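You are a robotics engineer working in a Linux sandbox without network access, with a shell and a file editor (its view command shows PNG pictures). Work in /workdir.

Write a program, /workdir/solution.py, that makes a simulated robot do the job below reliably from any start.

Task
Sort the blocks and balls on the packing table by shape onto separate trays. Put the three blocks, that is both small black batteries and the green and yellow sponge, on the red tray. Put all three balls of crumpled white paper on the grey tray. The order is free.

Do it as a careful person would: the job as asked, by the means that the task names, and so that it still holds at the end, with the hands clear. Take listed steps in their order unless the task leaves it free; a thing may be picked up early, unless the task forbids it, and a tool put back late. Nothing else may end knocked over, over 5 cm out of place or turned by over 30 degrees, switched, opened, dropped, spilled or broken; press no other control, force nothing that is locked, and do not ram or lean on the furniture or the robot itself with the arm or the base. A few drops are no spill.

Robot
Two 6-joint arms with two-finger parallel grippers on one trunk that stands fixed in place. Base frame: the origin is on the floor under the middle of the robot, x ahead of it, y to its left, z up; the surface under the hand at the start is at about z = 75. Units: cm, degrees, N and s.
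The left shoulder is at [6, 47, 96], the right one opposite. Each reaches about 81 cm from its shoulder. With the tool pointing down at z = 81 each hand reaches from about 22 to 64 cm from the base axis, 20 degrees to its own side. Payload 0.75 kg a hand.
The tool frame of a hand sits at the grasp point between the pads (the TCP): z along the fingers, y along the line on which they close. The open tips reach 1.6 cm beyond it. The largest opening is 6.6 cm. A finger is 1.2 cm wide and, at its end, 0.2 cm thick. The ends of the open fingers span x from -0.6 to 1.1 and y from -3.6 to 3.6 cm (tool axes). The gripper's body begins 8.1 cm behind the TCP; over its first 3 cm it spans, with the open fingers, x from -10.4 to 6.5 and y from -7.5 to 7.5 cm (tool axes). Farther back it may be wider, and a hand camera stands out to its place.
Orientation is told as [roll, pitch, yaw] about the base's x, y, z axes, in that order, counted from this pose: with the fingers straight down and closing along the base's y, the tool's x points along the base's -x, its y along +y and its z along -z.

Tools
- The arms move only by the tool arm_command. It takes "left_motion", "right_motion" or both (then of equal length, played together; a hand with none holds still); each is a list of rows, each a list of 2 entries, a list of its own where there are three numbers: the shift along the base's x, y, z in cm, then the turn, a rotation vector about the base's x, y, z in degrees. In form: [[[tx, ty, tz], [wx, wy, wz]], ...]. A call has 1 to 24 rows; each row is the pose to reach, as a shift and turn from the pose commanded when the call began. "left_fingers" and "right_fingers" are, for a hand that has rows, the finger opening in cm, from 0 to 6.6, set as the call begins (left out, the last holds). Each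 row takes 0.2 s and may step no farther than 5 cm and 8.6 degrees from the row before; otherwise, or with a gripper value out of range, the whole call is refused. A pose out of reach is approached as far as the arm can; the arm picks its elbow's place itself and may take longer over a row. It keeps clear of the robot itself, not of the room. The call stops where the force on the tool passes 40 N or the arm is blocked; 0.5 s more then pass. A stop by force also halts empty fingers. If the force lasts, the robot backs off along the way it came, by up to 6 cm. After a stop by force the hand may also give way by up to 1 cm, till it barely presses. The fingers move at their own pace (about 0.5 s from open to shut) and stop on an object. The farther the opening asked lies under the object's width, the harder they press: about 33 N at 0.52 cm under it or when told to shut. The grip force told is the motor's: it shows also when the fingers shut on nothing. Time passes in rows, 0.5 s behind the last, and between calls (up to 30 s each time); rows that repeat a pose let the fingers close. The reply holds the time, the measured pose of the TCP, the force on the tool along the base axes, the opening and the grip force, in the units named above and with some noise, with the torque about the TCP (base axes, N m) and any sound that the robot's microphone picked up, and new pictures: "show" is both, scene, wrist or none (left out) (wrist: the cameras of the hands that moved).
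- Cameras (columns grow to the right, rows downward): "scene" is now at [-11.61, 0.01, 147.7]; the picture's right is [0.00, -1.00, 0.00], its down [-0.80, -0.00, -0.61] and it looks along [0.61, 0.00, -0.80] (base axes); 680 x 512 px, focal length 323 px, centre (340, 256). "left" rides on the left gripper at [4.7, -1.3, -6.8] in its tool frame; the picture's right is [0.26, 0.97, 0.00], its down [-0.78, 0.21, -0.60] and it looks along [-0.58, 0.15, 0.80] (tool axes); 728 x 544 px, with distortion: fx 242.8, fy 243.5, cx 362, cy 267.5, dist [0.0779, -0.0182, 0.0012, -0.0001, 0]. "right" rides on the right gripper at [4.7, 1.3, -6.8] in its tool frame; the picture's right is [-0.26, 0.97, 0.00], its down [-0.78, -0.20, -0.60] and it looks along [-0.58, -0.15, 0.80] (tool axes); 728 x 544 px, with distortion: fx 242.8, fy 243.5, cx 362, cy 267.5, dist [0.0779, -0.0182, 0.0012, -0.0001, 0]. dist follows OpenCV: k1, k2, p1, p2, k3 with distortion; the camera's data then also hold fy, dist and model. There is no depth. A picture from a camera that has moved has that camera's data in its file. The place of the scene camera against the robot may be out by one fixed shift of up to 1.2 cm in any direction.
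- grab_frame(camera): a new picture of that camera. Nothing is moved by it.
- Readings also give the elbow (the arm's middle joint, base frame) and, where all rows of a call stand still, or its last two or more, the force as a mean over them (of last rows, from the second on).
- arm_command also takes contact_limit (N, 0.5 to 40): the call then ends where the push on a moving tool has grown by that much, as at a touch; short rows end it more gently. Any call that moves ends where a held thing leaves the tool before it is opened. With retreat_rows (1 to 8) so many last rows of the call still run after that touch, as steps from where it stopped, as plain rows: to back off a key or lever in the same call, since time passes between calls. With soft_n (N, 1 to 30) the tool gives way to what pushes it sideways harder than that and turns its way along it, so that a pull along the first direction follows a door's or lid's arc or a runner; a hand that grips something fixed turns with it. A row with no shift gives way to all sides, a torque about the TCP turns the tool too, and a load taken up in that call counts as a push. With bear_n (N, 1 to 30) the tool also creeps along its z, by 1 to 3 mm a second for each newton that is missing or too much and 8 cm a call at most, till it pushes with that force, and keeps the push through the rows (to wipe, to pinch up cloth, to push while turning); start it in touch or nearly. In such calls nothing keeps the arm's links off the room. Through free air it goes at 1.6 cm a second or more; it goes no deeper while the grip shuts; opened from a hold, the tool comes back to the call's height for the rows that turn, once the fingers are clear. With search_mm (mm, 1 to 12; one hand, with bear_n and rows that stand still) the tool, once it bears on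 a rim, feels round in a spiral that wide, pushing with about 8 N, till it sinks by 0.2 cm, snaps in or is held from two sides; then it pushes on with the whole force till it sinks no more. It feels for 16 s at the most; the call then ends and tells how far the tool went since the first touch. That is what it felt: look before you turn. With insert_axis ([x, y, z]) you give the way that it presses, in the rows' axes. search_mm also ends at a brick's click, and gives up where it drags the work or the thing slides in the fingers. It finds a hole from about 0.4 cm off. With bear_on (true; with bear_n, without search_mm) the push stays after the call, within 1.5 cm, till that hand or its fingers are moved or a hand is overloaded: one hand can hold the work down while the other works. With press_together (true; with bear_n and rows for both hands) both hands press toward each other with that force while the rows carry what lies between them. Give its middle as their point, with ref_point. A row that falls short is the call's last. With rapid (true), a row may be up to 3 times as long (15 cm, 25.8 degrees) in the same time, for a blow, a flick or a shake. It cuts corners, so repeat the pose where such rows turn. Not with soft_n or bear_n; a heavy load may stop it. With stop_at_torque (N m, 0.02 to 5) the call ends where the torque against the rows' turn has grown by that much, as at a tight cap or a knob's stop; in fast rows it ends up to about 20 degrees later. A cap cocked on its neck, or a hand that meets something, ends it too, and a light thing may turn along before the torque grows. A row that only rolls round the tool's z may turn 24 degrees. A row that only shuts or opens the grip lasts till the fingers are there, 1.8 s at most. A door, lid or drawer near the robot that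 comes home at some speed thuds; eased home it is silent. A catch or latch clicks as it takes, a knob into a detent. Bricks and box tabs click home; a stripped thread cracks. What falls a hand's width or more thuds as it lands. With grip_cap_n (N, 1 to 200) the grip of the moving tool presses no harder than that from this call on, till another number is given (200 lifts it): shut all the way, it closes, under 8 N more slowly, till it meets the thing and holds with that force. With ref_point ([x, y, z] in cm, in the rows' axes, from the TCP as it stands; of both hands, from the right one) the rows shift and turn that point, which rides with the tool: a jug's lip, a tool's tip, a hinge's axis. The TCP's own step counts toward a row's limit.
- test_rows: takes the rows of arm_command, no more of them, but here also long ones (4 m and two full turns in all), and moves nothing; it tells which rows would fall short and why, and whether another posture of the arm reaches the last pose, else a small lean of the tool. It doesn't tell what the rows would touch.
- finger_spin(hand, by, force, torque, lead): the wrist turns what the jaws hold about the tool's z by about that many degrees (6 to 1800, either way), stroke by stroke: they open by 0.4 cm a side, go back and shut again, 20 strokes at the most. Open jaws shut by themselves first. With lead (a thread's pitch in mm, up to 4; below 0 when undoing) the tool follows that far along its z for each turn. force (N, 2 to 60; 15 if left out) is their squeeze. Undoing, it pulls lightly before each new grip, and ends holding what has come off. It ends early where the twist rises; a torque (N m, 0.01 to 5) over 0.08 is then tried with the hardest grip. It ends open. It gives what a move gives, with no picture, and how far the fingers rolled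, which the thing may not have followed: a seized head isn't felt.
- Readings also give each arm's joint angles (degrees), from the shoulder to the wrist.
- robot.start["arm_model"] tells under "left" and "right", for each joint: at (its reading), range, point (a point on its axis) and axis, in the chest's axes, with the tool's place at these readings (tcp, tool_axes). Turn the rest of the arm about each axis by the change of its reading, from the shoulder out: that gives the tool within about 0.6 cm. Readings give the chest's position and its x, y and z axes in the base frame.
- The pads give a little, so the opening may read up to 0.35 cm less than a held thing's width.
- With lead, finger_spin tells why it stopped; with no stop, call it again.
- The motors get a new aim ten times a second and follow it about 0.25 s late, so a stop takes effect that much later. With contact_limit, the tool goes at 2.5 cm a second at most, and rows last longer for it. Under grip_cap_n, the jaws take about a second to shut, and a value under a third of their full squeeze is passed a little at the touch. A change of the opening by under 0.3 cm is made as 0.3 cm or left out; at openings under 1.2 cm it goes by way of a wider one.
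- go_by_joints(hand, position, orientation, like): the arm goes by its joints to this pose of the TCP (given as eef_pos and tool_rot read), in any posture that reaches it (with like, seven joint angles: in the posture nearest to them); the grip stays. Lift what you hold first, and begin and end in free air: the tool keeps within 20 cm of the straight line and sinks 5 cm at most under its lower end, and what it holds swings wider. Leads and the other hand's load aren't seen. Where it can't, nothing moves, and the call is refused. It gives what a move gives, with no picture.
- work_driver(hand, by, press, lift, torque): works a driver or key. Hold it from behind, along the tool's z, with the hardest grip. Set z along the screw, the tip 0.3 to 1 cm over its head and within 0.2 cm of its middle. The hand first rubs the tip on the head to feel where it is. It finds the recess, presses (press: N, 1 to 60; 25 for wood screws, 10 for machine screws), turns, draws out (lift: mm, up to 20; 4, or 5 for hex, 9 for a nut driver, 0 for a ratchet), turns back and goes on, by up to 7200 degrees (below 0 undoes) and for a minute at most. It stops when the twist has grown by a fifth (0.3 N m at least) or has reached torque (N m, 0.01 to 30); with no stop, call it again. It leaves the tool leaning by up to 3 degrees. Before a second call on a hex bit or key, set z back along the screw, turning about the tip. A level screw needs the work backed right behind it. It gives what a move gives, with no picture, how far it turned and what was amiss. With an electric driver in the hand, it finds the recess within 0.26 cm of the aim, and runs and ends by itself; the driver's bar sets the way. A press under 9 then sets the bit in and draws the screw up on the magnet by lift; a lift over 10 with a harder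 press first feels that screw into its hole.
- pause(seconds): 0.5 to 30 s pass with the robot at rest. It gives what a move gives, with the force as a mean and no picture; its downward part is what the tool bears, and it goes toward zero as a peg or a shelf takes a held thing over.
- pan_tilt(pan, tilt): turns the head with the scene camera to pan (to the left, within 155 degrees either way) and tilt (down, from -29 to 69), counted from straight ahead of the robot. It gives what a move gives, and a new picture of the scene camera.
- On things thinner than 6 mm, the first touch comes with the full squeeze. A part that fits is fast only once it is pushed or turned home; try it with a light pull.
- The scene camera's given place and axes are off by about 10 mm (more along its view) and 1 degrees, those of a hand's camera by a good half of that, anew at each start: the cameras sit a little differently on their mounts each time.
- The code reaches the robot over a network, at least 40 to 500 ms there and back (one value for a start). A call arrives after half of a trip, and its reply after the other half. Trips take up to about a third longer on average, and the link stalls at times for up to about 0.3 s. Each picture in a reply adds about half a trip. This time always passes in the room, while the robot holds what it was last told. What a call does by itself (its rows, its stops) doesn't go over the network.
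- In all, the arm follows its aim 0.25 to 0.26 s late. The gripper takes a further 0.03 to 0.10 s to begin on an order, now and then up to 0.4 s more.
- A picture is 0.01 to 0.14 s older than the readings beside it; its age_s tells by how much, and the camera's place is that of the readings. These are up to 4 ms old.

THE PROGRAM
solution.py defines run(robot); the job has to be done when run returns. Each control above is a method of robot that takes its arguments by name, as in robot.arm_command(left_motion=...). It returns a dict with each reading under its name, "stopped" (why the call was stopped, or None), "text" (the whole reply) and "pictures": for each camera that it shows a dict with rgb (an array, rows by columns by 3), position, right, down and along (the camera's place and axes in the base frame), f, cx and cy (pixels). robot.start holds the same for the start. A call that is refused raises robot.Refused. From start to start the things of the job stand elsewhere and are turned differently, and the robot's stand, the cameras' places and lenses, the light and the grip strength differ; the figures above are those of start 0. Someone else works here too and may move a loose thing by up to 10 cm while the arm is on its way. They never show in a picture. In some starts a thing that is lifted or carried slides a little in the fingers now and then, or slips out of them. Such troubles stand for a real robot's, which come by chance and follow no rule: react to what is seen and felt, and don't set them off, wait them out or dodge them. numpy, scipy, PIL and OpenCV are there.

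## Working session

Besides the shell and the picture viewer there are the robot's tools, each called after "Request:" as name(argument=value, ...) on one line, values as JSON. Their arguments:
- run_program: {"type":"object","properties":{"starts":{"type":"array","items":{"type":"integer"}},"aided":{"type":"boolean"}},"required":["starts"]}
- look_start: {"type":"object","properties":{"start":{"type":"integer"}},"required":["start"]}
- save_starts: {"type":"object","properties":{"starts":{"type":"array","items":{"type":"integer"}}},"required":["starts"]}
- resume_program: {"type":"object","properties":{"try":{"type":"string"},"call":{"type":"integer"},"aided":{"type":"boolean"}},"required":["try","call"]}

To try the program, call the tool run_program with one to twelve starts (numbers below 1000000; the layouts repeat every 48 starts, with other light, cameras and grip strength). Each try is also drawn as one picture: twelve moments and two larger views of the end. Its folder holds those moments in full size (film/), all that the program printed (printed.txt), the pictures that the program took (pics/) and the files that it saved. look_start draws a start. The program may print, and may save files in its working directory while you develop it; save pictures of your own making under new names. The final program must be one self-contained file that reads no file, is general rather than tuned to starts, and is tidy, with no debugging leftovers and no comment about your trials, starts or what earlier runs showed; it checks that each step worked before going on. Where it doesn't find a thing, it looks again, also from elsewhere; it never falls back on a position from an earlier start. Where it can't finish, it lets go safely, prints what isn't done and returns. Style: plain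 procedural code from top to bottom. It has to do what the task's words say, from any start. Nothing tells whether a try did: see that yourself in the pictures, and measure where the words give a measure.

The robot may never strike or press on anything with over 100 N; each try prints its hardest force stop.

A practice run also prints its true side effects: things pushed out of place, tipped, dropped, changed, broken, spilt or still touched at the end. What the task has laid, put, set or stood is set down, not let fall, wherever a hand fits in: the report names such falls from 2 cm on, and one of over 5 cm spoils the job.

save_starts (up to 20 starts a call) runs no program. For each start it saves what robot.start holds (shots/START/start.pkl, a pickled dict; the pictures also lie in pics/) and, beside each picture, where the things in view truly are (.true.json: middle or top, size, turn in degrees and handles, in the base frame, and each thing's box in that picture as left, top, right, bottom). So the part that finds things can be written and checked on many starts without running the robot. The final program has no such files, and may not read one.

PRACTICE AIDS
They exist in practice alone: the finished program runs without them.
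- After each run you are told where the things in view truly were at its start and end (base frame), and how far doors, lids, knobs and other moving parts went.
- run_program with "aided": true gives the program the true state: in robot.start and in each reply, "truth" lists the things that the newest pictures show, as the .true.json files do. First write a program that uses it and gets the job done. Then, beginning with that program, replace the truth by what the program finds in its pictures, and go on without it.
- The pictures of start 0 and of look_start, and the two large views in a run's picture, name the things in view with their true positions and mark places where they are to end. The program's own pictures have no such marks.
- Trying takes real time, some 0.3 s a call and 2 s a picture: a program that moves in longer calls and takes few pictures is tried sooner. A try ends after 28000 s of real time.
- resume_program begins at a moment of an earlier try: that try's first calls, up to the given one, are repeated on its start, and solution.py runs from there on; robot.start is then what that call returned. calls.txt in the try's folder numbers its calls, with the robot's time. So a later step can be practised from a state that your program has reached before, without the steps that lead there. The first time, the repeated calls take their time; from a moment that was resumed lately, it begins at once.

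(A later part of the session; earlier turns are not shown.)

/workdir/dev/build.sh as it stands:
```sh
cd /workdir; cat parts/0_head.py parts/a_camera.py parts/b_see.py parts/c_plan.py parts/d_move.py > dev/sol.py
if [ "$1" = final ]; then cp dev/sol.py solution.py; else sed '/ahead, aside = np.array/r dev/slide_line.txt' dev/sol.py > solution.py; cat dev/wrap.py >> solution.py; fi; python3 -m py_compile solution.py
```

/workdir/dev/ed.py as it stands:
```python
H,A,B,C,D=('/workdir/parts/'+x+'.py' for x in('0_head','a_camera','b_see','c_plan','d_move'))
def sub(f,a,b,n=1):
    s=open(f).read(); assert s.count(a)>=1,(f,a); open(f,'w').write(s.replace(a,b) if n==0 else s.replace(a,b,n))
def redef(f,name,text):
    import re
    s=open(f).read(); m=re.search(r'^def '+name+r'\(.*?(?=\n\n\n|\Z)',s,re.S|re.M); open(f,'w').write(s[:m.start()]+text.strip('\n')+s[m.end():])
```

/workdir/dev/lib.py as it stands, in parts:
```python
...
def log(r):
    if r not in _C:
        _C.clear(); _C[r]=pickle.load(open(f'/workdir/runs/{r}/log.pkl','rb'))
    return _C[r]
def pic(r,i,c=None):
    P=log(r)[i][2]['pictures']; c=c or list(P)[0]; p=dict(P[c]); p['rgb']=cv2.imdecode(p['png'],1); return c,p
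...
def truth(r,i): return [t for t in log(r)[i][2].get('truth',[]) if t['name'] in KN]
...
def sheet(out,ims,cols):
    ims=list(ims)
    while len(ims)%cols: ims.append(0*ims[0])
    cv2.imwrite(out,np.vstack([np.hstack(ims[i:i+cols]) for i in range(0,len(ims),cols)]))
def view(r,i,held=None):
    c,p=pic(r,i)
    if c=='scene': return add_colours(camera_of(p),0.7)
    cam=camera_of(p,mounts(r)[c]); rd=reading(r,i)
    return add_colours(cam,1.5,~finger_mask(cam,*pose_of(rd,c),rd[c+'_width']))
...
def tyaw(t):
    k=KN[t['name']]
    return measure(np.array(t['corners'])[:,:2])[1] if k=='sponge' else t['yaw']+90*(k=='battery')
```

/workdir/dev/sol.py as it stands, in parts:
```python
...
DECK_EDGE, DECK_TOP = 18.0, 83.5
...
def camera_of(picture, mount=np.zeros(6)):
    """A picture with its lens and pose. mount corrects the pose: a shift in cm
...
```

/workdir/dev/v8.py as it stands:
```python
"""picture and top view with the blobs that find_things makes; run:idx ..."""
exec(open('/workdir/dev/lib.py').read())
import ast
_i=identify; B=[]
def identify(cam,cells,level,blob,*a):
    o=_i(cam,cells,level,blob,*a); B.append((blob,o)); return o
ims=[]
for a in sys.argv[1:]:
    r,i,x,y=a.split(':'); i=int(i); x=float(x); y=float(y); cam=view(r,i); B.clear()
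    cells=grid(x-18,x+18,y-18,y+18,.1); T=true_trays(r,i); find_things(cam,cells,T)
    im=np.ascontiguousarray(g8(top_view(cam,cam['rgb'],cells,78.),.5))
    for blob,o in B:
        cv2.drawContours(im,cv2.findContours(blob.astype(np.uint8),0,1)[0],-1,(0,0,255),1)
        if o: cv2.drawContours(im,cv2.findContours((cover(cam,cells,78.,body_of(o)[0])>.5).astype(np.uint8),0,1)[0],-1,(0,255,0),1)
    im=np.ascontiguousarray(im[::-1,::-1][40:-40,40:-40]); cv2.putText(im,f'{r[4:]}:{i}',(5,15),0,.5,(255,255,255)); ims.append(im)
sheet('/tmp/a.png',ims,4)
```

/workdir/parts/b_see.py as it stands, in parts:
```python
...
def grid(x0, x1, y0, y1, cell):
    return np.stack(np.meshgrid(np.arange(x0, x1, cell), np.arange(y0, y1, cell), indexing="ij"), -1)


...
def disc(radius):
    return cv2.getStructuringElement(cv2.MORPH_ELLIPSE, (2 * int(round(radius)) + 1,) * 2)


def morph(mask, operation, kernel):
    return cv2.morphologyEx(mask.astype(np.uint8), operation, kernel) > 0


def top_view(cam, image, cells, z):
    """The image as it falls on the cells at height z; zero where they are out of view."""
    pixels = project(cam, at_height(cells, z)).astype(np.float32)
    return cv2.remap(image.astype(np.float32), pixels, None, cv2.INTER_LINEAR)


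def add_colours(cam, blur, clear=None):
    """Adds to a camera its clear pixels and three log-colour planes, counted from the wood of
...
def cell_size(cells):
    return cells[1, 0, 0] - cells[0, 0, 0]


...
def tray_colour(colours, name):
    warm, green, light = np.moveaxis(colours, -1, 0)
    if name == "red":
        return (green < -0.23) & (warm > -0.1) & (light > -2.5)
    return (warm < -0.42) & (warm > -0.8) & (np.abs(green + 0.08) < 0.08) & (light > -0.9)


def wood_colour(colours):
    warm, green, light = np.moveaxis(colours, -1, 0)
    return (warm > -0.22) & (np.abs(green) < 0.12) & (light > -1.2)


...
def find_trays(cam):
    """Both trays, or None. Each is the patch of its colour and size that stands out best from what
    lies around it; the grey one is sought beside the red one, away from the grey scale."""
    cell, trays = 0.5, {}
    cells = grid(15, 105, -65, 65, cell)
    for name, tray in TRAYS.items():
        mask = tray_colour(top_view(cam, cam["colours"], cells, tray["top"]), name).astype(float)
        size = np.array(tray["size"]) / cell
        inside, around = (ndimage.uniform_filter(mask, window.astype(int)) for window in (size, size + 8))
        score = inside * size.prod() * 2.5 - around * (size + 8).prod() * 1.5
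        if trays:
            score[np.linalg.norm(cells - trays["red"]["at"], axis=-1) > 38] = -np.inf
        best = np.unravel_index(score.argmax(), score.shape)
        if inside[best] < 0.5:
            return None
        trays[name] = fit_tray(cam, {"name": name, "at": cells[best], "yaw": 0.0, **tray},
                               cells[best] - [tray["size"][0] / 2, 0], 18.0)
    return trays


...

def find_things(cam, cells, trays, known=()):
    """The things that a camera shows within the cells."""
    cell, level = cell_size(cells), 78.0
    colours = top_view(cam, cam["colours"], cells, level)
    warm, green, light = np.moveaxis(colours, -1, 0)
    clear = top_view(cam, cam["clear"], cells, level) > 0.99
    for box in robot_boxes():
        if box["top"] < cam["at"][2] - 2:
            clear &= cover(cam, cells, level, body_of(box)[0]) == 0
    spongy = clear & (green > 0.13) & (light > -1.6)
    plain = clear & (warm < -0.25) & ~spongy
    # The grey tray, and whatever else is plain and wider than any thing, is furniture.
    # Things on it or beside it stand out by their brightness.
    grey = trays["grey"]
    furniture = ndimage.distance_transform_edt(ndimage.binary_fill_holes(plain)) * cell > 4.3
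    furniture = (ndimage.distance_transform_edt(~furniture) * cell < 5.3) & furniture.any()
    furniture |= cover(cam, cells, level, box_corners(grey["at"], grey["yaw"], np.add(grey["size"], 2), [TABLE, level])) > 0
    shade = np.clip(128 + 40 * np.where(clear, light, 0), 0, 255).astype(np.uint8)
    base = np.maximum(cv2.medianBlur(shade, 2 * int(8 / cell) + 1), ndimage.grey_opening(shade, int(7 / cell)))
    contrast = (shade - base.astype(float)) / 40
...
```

View /tmp/b.png

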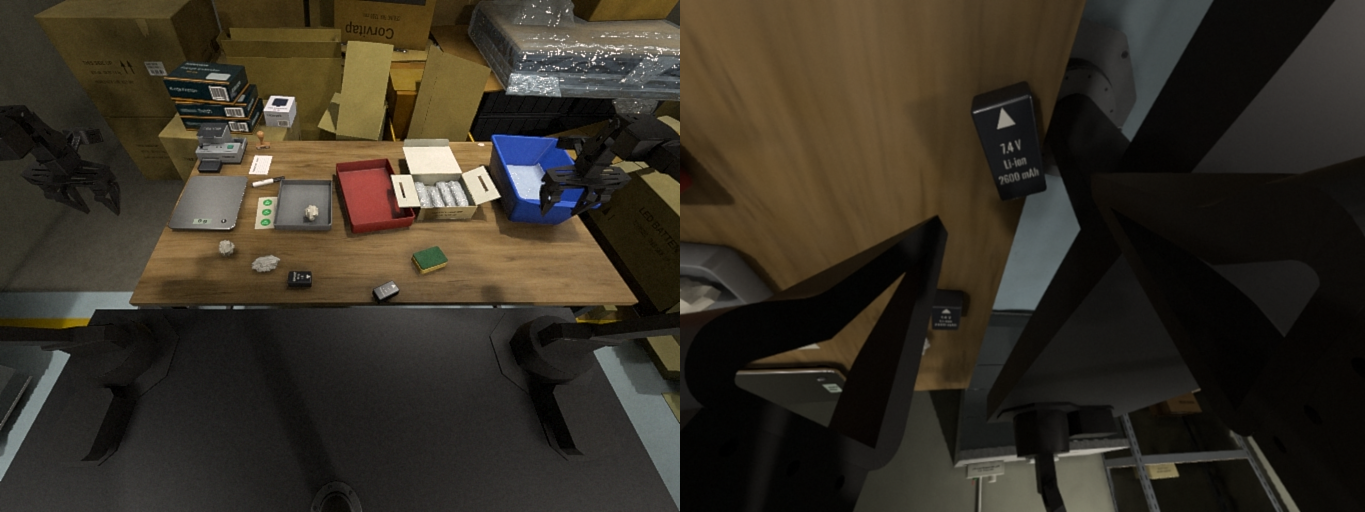

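View /tmp/a.png

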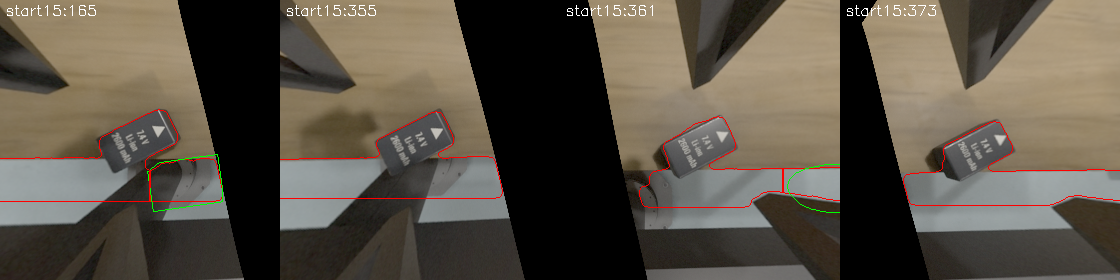

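```bash
cd /workdir && ls shots | tr '\n' ' '; echo; cat dev/p2.py; echo -----; cat dev/p3.py; echo ----; cat dev/pp.sh; nproc; grep -c "'grey': \[80\|'grey': \[79\|'grey': \[81" runs/*/trace.txt | grep -v ':0'; python3 - <<'E'
import json,glob
import numpy as np
R=[]
for s in range(48):
    f=glob.glob(f'/workdir/shots/{s}/**/*scene*.true.json',recursive=True)
    if not f: continue
    T=json.load(open(f[0]))
    T=T if isinstance(T,list) else T.get('things',T)
    d={t['name']:t for t in T}
    r,g=d['red tray'],d['grey tray']
    R.append([s,*r['top'][:2],r['yaw'],*g['top'][:2],g['yaw']])
R=np.array(R); np.set_printoptions(suppress=True,precision=1,linewidth=200)
print(R.min(0),R.max(0)); D=R[:,4:6]-R[:,1:3]; print(D.min(0),D.max(0))
E
```

```text
0 1 10 11 12 13 14 15 16 17 18 19 2 20 21 22 23 24 25 26 27 28 29 3 30 31 32 33 34 35 36 37 38 39 4 40 41 42 43 44 45 46 47 5 6 7 8 9 
"""accuracy of find_things at the SIGHT frames (cached), against the program's truth; yaw is relative to the hand's error"""
exec(open('/workdir/dev/lib.py').read())
import os,re,ast
def frames(r):
    f=f'/tmp/p2_{r}.pkl'
    if not os.path.exists(f):
        L=open(f'/workdir/runs/{r}/trace.txt').read().split('\n'); F=[]
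        for j,l in enumerate(L):
            if l.startswith('SURVEY ('): S=ast.literal_eval(l[7:])[0]
            if l.startswith('PLAN') and '[' in l:
                m=re.match(r'PLAN ([a-z ]+)(\[.*?\])y(-?\d+) s([\d.]+)',l); th=dict(kind=m[1],at=np.array(eval(m[2])),yaw=float(m[3]),sure=float(m[4]),**KINDS[m[1]])
            if l.startswith('SIGHT') and 'sponge' not in th['kind']:
                i=int([x for x in L[j-2:j] if 'grab_frame' in x][0].split()[0][1:])
                t=[t for t in truth(r,i) if np.linalg.norm(t['centre'][:2]-th['at'])<3.5]
                if not t: continue
                cam=view(r,i); cam.pop('rgb'); cam['colours']=cam['colours'].astype(np.float32)
                F.append(dict(r=r,i=i,cam=cam,th=th,t=t[0],trays={n:dict(name=n,at=np.array(S[n][:2]),yaw=S[n][2],**TRAYS[n]) for n in TRAYS}))
        pickle.dump(F,open(f,'wb'))
    return pickle.load(open(f,'rb'))
A=[]
for r in sys.argv[1:]:
    for d in frames(r):
        th=d['th']; x,y=th['at']; s=same_place(th,[o for o in find_things(d['cam'],grid(x-18,x+18,y-18,y+18,.1),d['trays'],[th]) if o['shown']>.5],5)
        if not s or s['kind']!=KN[d['t']['name']]: print(r,d['i'],KN[d['t']['name']],s and s['kind']); continue
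        e=s['at']-d['t']['centre'][:2]; dy=0 if s['kind']=='ball' else wrap(s['yaw']-tyaw(d['t']),180); A.append([*e,dy])
        if abs(dy)>11 or np.abs(e).max()>2.2: print(r,d['i'],s['kind'],e,round(dy))
print(len(A),np.std(A,0))
-----
"""scene-camera identification over the logged surveys"""
exec(open('/workdir/dev/lib.py').read())
import os
def frames(r):
    f=f'/tmp/p3_{r}.pkl'
    if not os.path.exists(f):
        F=[]
        for i,(n,k,d) in enumerate(log(r)):
            if n=='grab_frame' and k['camera']=='scene':
                cam=view(r,i); T=find_trays(cam); F.append((i,pic(r,i)[1],T,truth(r,i),true_trays(r,i)))
        pickle.dump(F[1:8],open(f,'wb'))
    return pickle.load(open(f,'rb'))
n=0; Y=[]; S=[]
for r in sys.argv[1:]:
    o=[]
    for i,p,T,tr,TT in frames(r):
        cam=add_colours(camera_of(p),.7); th=find_things(cam,grid(12,90,-66,66,.25),T); sh=T['grey']['at']-TT['grey']['at']; used=[]
        for t in tr:
            s=same_place({'at':t['centre'][:2]+sh},th,3.5); n+=1; used.append(id(s)); where='T' if tray_under(np.array(t['centre'][:2]),TT) else ''
            if not s or s['kind']!=KN[t['name']]: o.append(f"{i}:{KN[t['name']]}{where}>{s and s['kind']}")
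            elif not where:
                S.append(s['sure'])
                if s['kind']!='ball': Y.append(wrap(s['yaw']-tyaw(t),180))
        o+=[f"{i}:+{s['kind']}{np.round(s['at'])}" for s in th if id(s) not in used]
    if o: print(r[4:],*o)
print(n,np.std(Y),np.abs(Y).max(),np.percentile(S,[0,5,25]))
----
R="028_start35 028_start28 028_start4 028_start27 028_start30 028_start33 019_start14 019_start17 019_start9 $2"; cd /workdir
(python3 dev/$1.py $(echo $R | tr ' ' '\n' | sed -n 'p;n') > /tmp/o1 2>&1 & python3 dev/$1.py $(echo $R | tr ' ' '\n' | sed -n 'n;p') > /tmp/o2 2>&1; wait); cat /tmp/o1 /tmp/o2
2
runs/029_start15/trace.txt:6Traceback (most recent call last):
  File "<stdin>", line 11, in <module>
KeyError: 'top'
```

```bash
cd /workdir && grep "SURVEY\|SEARCH" runs/029_start45/trace.txt | tail -4 | cut -c1-500; python3 - <<'E'
import json,glob
import numpy as np
R=[]
for s in range(48):
    f=glob.glob(f'/workdir/shots/{s}/**/*scene*.true.json',recursive=True)
    T=json.load(open(f[0]))
    T=T if isinstance(T,list) else T.get('things',T)
    d={t['name']:t for t in T}
    r,g=d['red tray'],d['grey tray']
    c=lambda t:(t.get('top') or t.get('centre') or t.get('middle'))[:2]
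    if s==0: print(r,g)
    R.append([s,*c(r),r['yaw'],*c(g),g['yaw']])
R=np.array(R); np.set_printoptions(suppress=True,precision=1,linewidth=200)
print(R.min(0),R.max(0)); D=R[:,4:6]-R[:,1:3]; print(D.min(0),D.max(0))
E
```

```text
SURVEY ({'red': [61.9, -9.0, 5.7], 'grey': [76.5, -35.0, -2.5]}, 10, 'todo', ['long ball[22.03, 18.53]y-25 s4.0 v0.55 c20/3', 'battery[28.71, -2.67]y63 s4.0 v0.99 c27/4', 'ball[51.74, 22.45]y23 s4.0 v0.98 c18/12', 'ball[52.12, 13.73]y8 s4.0 v0.99 c21/9'], 'done', ['sponge[60.13, -7.41]y35 s4.0 v0.99 c69/5', 'battery[51.4, -4.62]y36 s4.0 v0.99 c27/5'])
SURVEY ({'red': [61.8, -9.0, 5.7], 'grey': [57.9, 17.3, -0.6]}, 10, 'todo', ['long ball[22.03, 18.53]y-25 s4.0 v0.55 c20/3', 'battery[36.34, -5.44]y59 s4.0 v0.99 c30/4'], 'done', ['sponge[60.15, -7.38]y36 s4.0 v0.99 c69/5', 'battery[51.32, -4.64]y34 s4.0 v0.99 c27/5', 'ball[51.49, 22.46]y22 s4.0 v0.97 c17/12', 'ball[52.12, 13.73]y8 s4.0 v0.99 c21/9'])
SURVEY ({'red': [61.9, -9.0, 5.6], 'grey': [57.9, 17.3, -0.6]}, 10, 'todo', ['long ball[22.04, 18.54]y-25 s4.0 v0.55 c20/3'], 'done', ['sponge[60.13, -7.37]y36 s4.0 v0.99 c69/5', 'battery[51.39, -4.65]y35 s4.0 v0.99 c28/4', 'battery[51.48, -12.21]y22 s4.0 v0.99 c27/5', 'ball[51.48, 22.47]y21 s4.0 v0.98 c17/12', 'ball[52.12, 13.72]y8 s4.0 v0.99 c20/9'])
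SURVEY ({'red': [61.9, -9.0, 5.6], 'grey': [76.5, -35.0, -2.5]}, 10, 'todo', ['battery[65.02, -37.34]y25 s1.6 v0.84 c13/15', 'long ball[61.53, 18.62]y-31 s4.0 v0.55 c20/3', 'ball[51.48, 22.47]y21 s4.0 v0.98 c17/12', 'ball[52.12, 13.72]y8 s4.0 v0.99 c20/9'], 'done', ['sponge[60.13, -7.39]y36 s4.0 v0.99 c69/5', 'battery[51.36, -4.67]y35 s4.0 v0.99 c28/4', 'battery[51.48, -12.22]y22 s4.0 v0.99 c27/5'])
{'name': 'red tray', 'centre': [65.0, 0.0, 77.5], 'size': [22.0, 34.0, 5.0], 'yaw': -90.0, 'tilt': 0, 'foot_top_z': [75.0, 80.0], 'box': [308, 159, 386, 245]} {'name': 'grey tray', 'centre': [63.0, 21.5, 76.5], 'size': [20.0, 24.0, 3.0], 'yaw': -90.0, 'tilt': 0, 'foot_top_z': [75.0, 78.0], 'box': [239, 177, 312, 237]}
[  0.   53.6 -21.1 -97.   53.    6.5 -90. ] [ 47.   70.1   0.   98.   63.   21.5 -90. ]
[-11.6  21.5] [ 4.4 27.6]
```

```bash
cd /workdir && cat > dev/g1.py <<'E'
exec(open('/workdir/dev/lib.py').read())
import os
def scenes():
    f='/tmp/g1.pkl'
    if not os.path.exists(f):
        F=[]
        for s in range(48):
            st=pickle.load(open(f'/workdir/shots/{s}/start.pkl','rb'))
            T=json.load(open(glob.glob(f'/workdir/shots/{s}/**/*scene*.true.json',recursive=True)[0])); T=T if isinstance(T,list) else T['things']
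            F.append((f's{s}',st['pictures']['scene'],{t['name']:t for t in T if 'tray' in t['name']}))
        for r in sorted(os.listdir('/workdir/runs')):
            if r<'019' or not os.path.exists(f'/workdir/runs/{r}/log.pkl'): continue
            ii=[i for i,(n,k,d) in enumerate(log(r)) if n=='grab_frame' and k['camera']=='scene']
            if not ii: continue
            for i in {ii[0],ii[len(ii)//2],ii[-1]}:
                T={t['name']:t for t in log(r)[i][2].get('truth',[]) if 'tray' in t['name']}
                if len(T)==2: F.append((f'{r}:{i}',pic(r,i)[1],T))
        pickle.dump(F,open(f,'wb'))
    return pickle.load(open(f,'rb'))
c2=lambda t:np.array((t.get('top') or t.get('centre'))[:2])
if __name__=='__main__':
  A=[]
  for name,p,T in scenes():
    cam=add_colours(camera_of(p),.7); tr=find_trays(cam)
    if not tr: print(name,'none'); continue
    sh=tr['red']['at']-c2(T['red tray']); g=c2(T['grey tray'])+sh
    cells=grid(g[0]-9,g[0]+9,g[1]-7,g[1]+7,.5); col=top_view(cam,cam['colours'],cells,78.).reshape(-1,3)
    m=np.median(col,0); fr=tray_colour(col,'grey').mean(); e=tr['grey']['at']-g
    A.append([*m,fr,*e])
    if fr<.8 or np.abs(e).max()>2: print(name,m,round(fr,2),e)
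  A=np.array(A); print(len(A)); print(np.percentile(A,[0,5,50,95,100],axis=0))
E
python3 dev/g1.py
```

```text
s1 [-0.61 -0.1   0.26] 0.75 [0.51 0.23]
s5 [-0.6  -0.1   0.29] 0.76 [ 0.68 -0.39]
s11 [-0.58 -0.09 -0.88] 0.5 [ 0.73 -0.21]
s14 [-0.63 -0.1   0.42] 0.79 [0.35 0.38]
s15 none
s28 [-0.61 -0.1   0.42] 0.78 [-0.56 -0.26]
s42 [-0.6  -0.09  0.42] 0.78 [-0.28  0.09]
s46 [-0.62 -0.1   0.38] 0.7 [-0.19 -0.59]
s47 [-0.6  -0.09  0.34] 0.74 [0.21 0.17]
153
[[-0.65 -0.1  -0.88  0.5  -0.91 -1.04]
 [-0.63 -0.1   0.29  0.82 -0.66 -0.46]
 [-0.6  -0.09  0.35  1.    0.05  0.28]
 [-0.57 -0.08  0.43  1.    0.53  0.82]
 [-0.57 -0.08  0.45  1.    1.    1.03]]
```

```bash
cd /workdir && cat > /tmp/q.py <<'E'
__name__='x'
exec(open('/workdir/dev/g1.py').read())
S={n:p for n,p,T in scenes()}
ims=[]
for p in [S['s11'],S['s15'],S['s46'],pic('029_start15',161)[1],pic('029_start15',167)[1],pic('029_start45',max(i for i,(n,k,d) in enumerate(log('029_start45')) if n=='grab_frame' and k['camera']=='scene'))[1]]:
    cam=add_colours(camera_of(p),.7); cells=grid(35,105,-65,65,.25)
    im=g8(top_view(cam,cam['rgb'],cells,78.),.8); m=tray_colour(top_view(cam,cam['colours'],cells,78.),'grey')
    im2=im.copy(); im2[m]=(0,255,0); ims+= [im[::-1,::-1],im2[::-1,::-1]]
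sheet('/tmp/a.png',ims,4)
E
python3 /tmp/q.py
```

```text
(no output)
```

View /tmp/a.png

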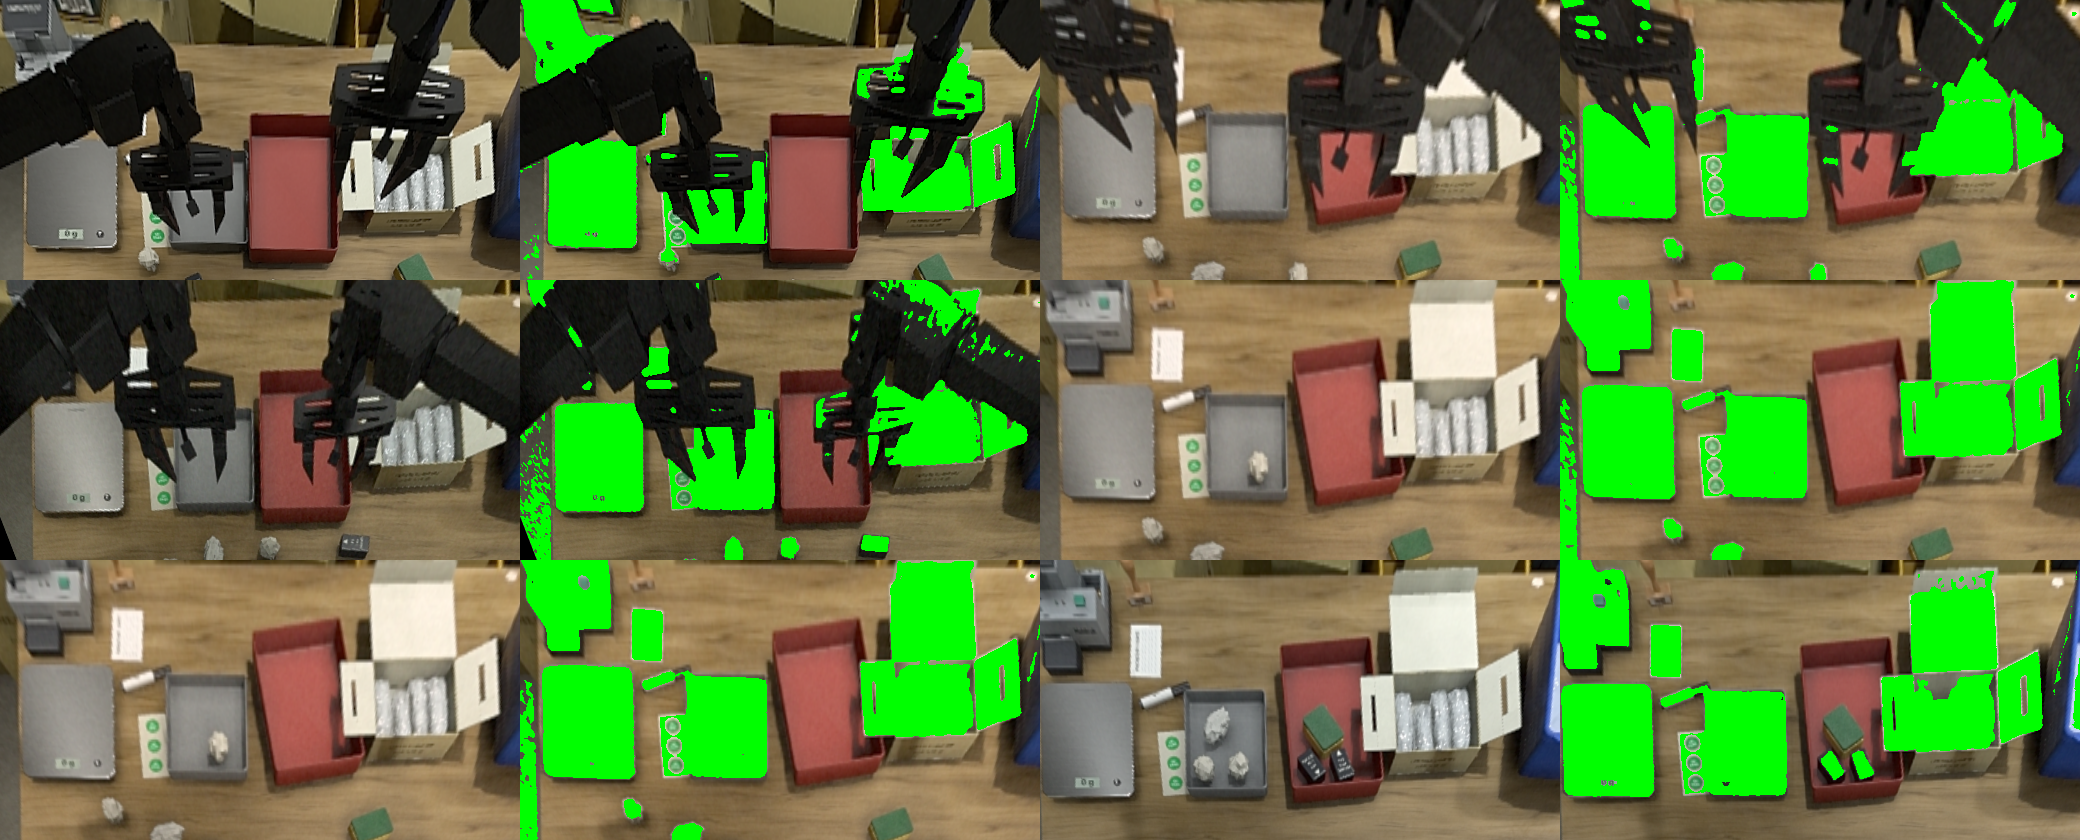

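```bash
cd /workdir && cat > /tmp/e.py <<'E'
exec(open('/workdir/dev/ed.py').read())
sub(B,'''the grey one is sought beside the red one, away from the grey scale."""''','''the grey one is sought just left of the red one, as the scale and the mailer are grey too."""''')
sub(B,'''            score[np.linalg.norm(cells - trays["red"]["at"], axis=-1) > 38] = -np.inf
''','''            offset = cells - trays["red"]["at"]
            score[(np.linalg.norm(offset, axis=-1) > 40) | (offset[..., 1] < 0)] = -np.inf
''')
sub(B,'''def find_things(cam''','''def off_table(cells, wood):
    """The cells before the table's front edge, where the floor shows."""
    labels, _ = ndimage.label(morph(wood, cv2.MORPH_OPEN, disc(0.5 / cell_size(cells))))
    wood = (np.bincount(labels.ravel())[labels] * cell_size(cells) ** 2 > 15) & (labels > 0)
    if not wood.any():
        return wood
    table = cv2.fillConvexPoly(np.zeros(wood.shape, np.uint8), cv2.convexHull(cv2.findNonZero(wood.astype(np.uint8))), 1)
    return ~np.maximum.accumulate(table > 0) & (cells[..., 0] < DECK_EDGE + 10)


def find_things(cam''')
sub(B,'''    spongy = clear & (green > 0.13) & (light > -1.6)
''','''    spongy = clear & (green > 0.13) & (light > -1.6)
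    clear &= spongy | ~off_table(cells, clear & wood_colour(colours))
''')
E
python3 /tmp/e.py; python3 dev/v8.py 029_start15:165:26:-14 029_start15:355:26:-14 029_start15:361:26:-14 029_start15:373:26:-14 029_start15:367:26:-14 029_start15:379:26:-14 029_start15:161:26:-14 029_start15:167:26:-14; time sh dev/pp.sh p2 "029_start15 029_start45 029_start19"; time sh dev/pp.sh p3 "029_start15 029_start45 029_start19"
```

```text
70 [0.3  0.6  2.76]
028_start27 21 long ball [-0.   0.8] -13
029_start15 397 battery None
029_start15 401 battery [-0.02  2.36] -1
029_start15 408 battery [0.51 3.53] 0
81 [0.41 0.85 3.18]
start35 144:long ballT>ball 167:long ballT>ball 263:long ballT>ball
start4 49:long ballT>ball 81:long ballT>ball 114:long ballT>ball 143:long ballT>ball 153:long ballT>ball 183:long ballT>ball
start14 47:long ballT>ball 77:long ballT>ball 107:long ballT>ball 169:long ballT>ball 199:long ballT>ball 232:long ballT>ball
start9 115:long ballT>ball 149:long ballT>ball 218:long ballT>ball 334:long ballT>ball
252 3.9279238406707635 12.883536084578822 [1.51 2.13 4.  ]
start27 53:long ballT>ball 86:long ballT>ball 118:long ballT>ball 148:long ballT>ball 178:long ballT>ball 237:long ballT>ball
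start33 75:long ballT>ball 105:long ballT>ball 138:long ballT>ball 192:long ballT>ball 223:long ballT>ball
start17 16:battery>long ball 48:battery>long ball 78:battery>long ball 191:battery>long ball 221:battery>long ball 221:long ballT>ball 227:battery>long ball 227:long ballT>ball
start19 47:long ballT>ball 76:long ballT>ball 137:long ballT>ball 172:long ballT>ball 206:long ballT>ball 236:long ballT>ball
252 6.3270254498513605 21.207707578270004 [0.29 1.91 3.26]
real	2m43.816s
user	5m13.637s
sys	0m3.184s

real	1m26.712s
user	2m35.373s
sys	0m1.866s
```

View /tmp/a.png

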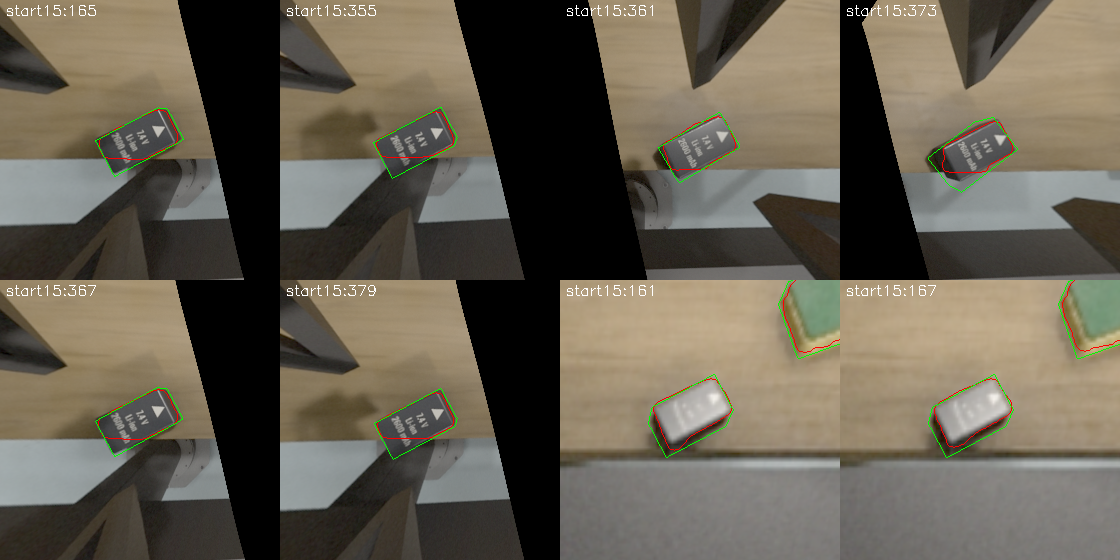

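```bash
cd /workdir && sed -n '/#39[2-9] /,/#410 /p' runs/029_start15/trace.txt | cut -c1-200 | head -50; python3 - <<'E'
exec(open('/workdir/dev/lib.py').read())
print([(t['name'],t['centre']) for t in truth('019_start17',16)])
E
python3 dev/v8.py 029_start15:397:26:-14 029_start15:401:26:-14 029_start15:408:26:-14 019_start17:16:30:-5
```

```text
  #392 r 17 [-5.9, 35.3, -12.0] {'right_fingers': 6.6} -> [27.36, -16.93, 90.95] [118.0, 16.0, 0.0] F [-10.0, -10.0, -2.0] w 6.6 0.0  
  #393 r 2 [-0.3, 0.7, -2.9] {'right_fingers': 6.6} -> [27.26, -15.98, 88.55] [119.0, 16.0, -0.0] F [3.0, 1.0, 7.0] w 6.6 0.0  
  #394 r 1 [-0.2, -0.3, -0.5]  -> [27.03, -16.08, 88.01] [119.0, 16.0, -0.0] F [2.0, 0.0, 7.0] w 6.6 0.0  
  #395 grab_frame {'camera': 'right'}
SIGHT battery[21.21, -18.59]y-77 s4.0 v0.78 c25/1
  #396 r 6 [-3.7, -3.6, -6.0] {'right_fingers': 5.5} -> [23.27, -19.56, 81.94] [104.0, 16.0, 19.0] F [2.0, 2.0, 6.0] w 5.54 0.0  
  #397 grab_frame {'camera': 'right'}
SIGHT battery[20.95, -22.63]y-72 s4.0 v0.52 c15/1
  #398 r 3 [0.0, 0.0, 4.1]  -> [22.66, -20.16, 84.67] [103.0, 15.0, 22.0] F [-2.0, -1.0, -9.0] w 5.54 0.0  
  #399 r 1 [0.0, 0.0, 1.3]  -> [22.68, -20.14, 86.06] [103.0, 15.0, 22.0] F [-2.0, -2.0, -10.0] w 5.54 0.1  
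  #400 r 4 [3.1, -4.4, 1.9] {'right_fingers': 5.5} -> [25.74, -24.33, 88.03] [108.0, 16.0, 20.0] F [-3.0, 0.0, -9.0] w 5.54 0.2  
  #401 grab_frame {'camera': 'right'}
SIGHT battery[21.56, -26.06]y-84 s4.0 v0.94 c30/4
  #402 r 5 [-2.2, -2.7, -6.1] {'right_fingers': 5.5} -> [24.11, -26.73, 83.24] [97.0, 13.0, 18.0] F [2.0, 2.0, 6.0] w 5.54 0.0  
  #403 r 2 [-0.6, -0.3, -1.3]  -> [23.59, -27.01, 82.03] [95.0, 12.0, 20.0] F [3.0, 2.0, 6.0] w 5.54 0.0  
  #404 grab_frame {'camera': 'right'}
SIGHT battery[21.17, -29.75]y-77 s4.0 v0.75 c21/2
  #405 r 2 [0.0, 0.0, 4.0]  -> [22.87, -27.45, 84.95] [94.0, 11.0, 22.0] F [-2.0, -2.0, -10.0] w 5.54 0.3  
  #406 r 1 [0.0, 0.0, 1.0]  -> [22.89, -27.46, 85.93] [95.0, 11.0, 22.0] F [-3.0, 1.0, -11.0] w 5.54 0.1  
  #407 r 4 [2.9, -4.7, 2.0] {'right_fingers': 5.5} -> [25.85, -31.97, 88.02] [102.0, 17.0, 20.0] F [-1.0, 1.0, -10.0] w 5.54 0.0  
  #408 grab_frame {'camera': 'right'}
SIGHT None
HOME_IN None
TAKE None
  #409 r 16 [7.1, -20.0, 15.0] {'right_fingers': 6.6} -> [33.25, -51.77, 103.41] [2.0, -0.0, -2.0] F [-11.0, 1.0, -7.0] w 6.6 0.0  
  #410 grab_frame {'camera': 'scene'}
[('printer battery', [22.9, -19.6, 76.5]), ('printer battery', [37.9, -0.3, 76.5]), ('sponge', [25.5, -41.1, 76.6]), ('crumpled wrapper', [31.2, 9.6, 77.0]), ('paper ball', [29.1, -2.5, 77.2]), ('paper ball', [27.9, 21.3, 77.2])]
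```

View /tmp/a.png

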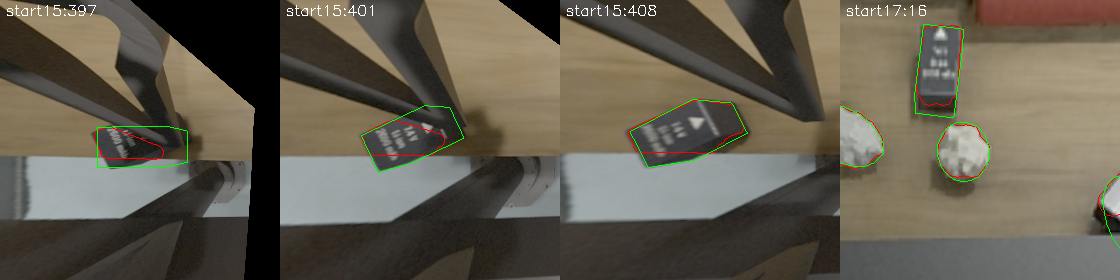

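```bash
cd /workdir && cat > /tmp/q.py <<'E'
exec(open('/workdir/dev/lib.py').read())
_o=off_table
for r,i in [('019_start17',16),('019_start17',78),('029_start45',20)]:
  while not (log(r)[i][0]=='grab_frame' and log(r)[i][1]['camera']=='scene'): i+=1
  cam=view(r,i); T=find_trays(cam)
  for f in (_o,lambda c,w:w&False):
    off_table=f
    print([(t['kind'],np.round(t['at'],1).tolist(),round(t['yaw']),round(t['sure'],1),round(t['shown'],2)) for t in find_things(cam,grid(12,90,-66,66,.25),T) if t['at'][0]<27])
  print([(t['name'],t['centre'],tyaw(t)) for t in truth(r,i) if t['centre'][0]<27])
E
python3 /tmp/q.py;  python3 dev/v8.py 019_start17:16:26:-19  019_start17:78:26:-19
```

```text
[('sponge', [26.3, -42.5], -5, np.float64(4.0), np.float32(0.93)), ('long ball', [22.8, -21.2], 44, np.float64(0.4), np.float32(0.73))]
[('sponge', [26.3, -42.5], -4, np.float64(4.0), np.float32(0.94)), ('long ball', [22.8, -21.2], 44, np.float64(0.4), np.float32(0.73))]
[('printer battery', [22.9, -19.6, 76.5], 232.0), ('sponge', [25.5, -41.1, 76.6], np.float64(-6.0))]
[('sponge', [26.2, -42.4], -4, np.float64(4.0), np.float32(0.93)), ('long ball', [22.8, -21.2], 44, np.float64(0.4), np.float32(0.73))]
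[('sponge', [26.3, -42.4], -4, np.float64(4.0), np.float32(0.94)), ('long ball', [22.8, -21.2], 44, np.float64(0.4), np.float32(0.73))]
[('printer battery', [22.9, -19.6, 76.5], 232.0), ('sponge', [25.5, -41.1, 76.6], np.float64(-6.0))]
[('long ball', [24.4, 20.0], -25, np.float64(2.5), np.float32(0.87))]
[('long ball', [24.4, 20.0], -25, np.float64(2.9), np.float32(0.89))]
[('crumpled wrapper', [23.6, 18.6, 77.0], 142.0)]
```

View /tmp/a.png

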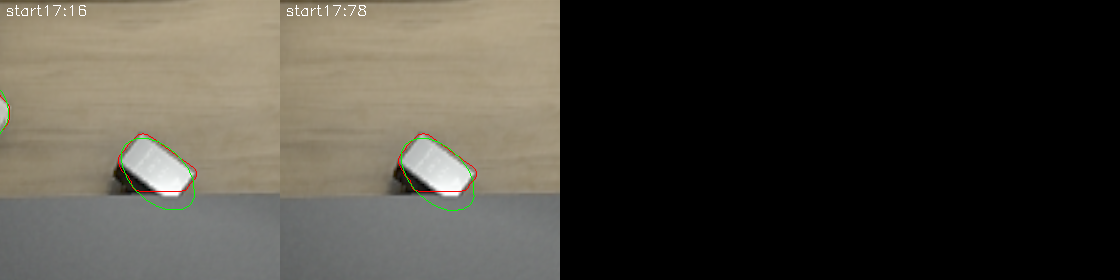

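```bash
cd /workdir && sh dev/build.sh
```

```text
(no output)
```

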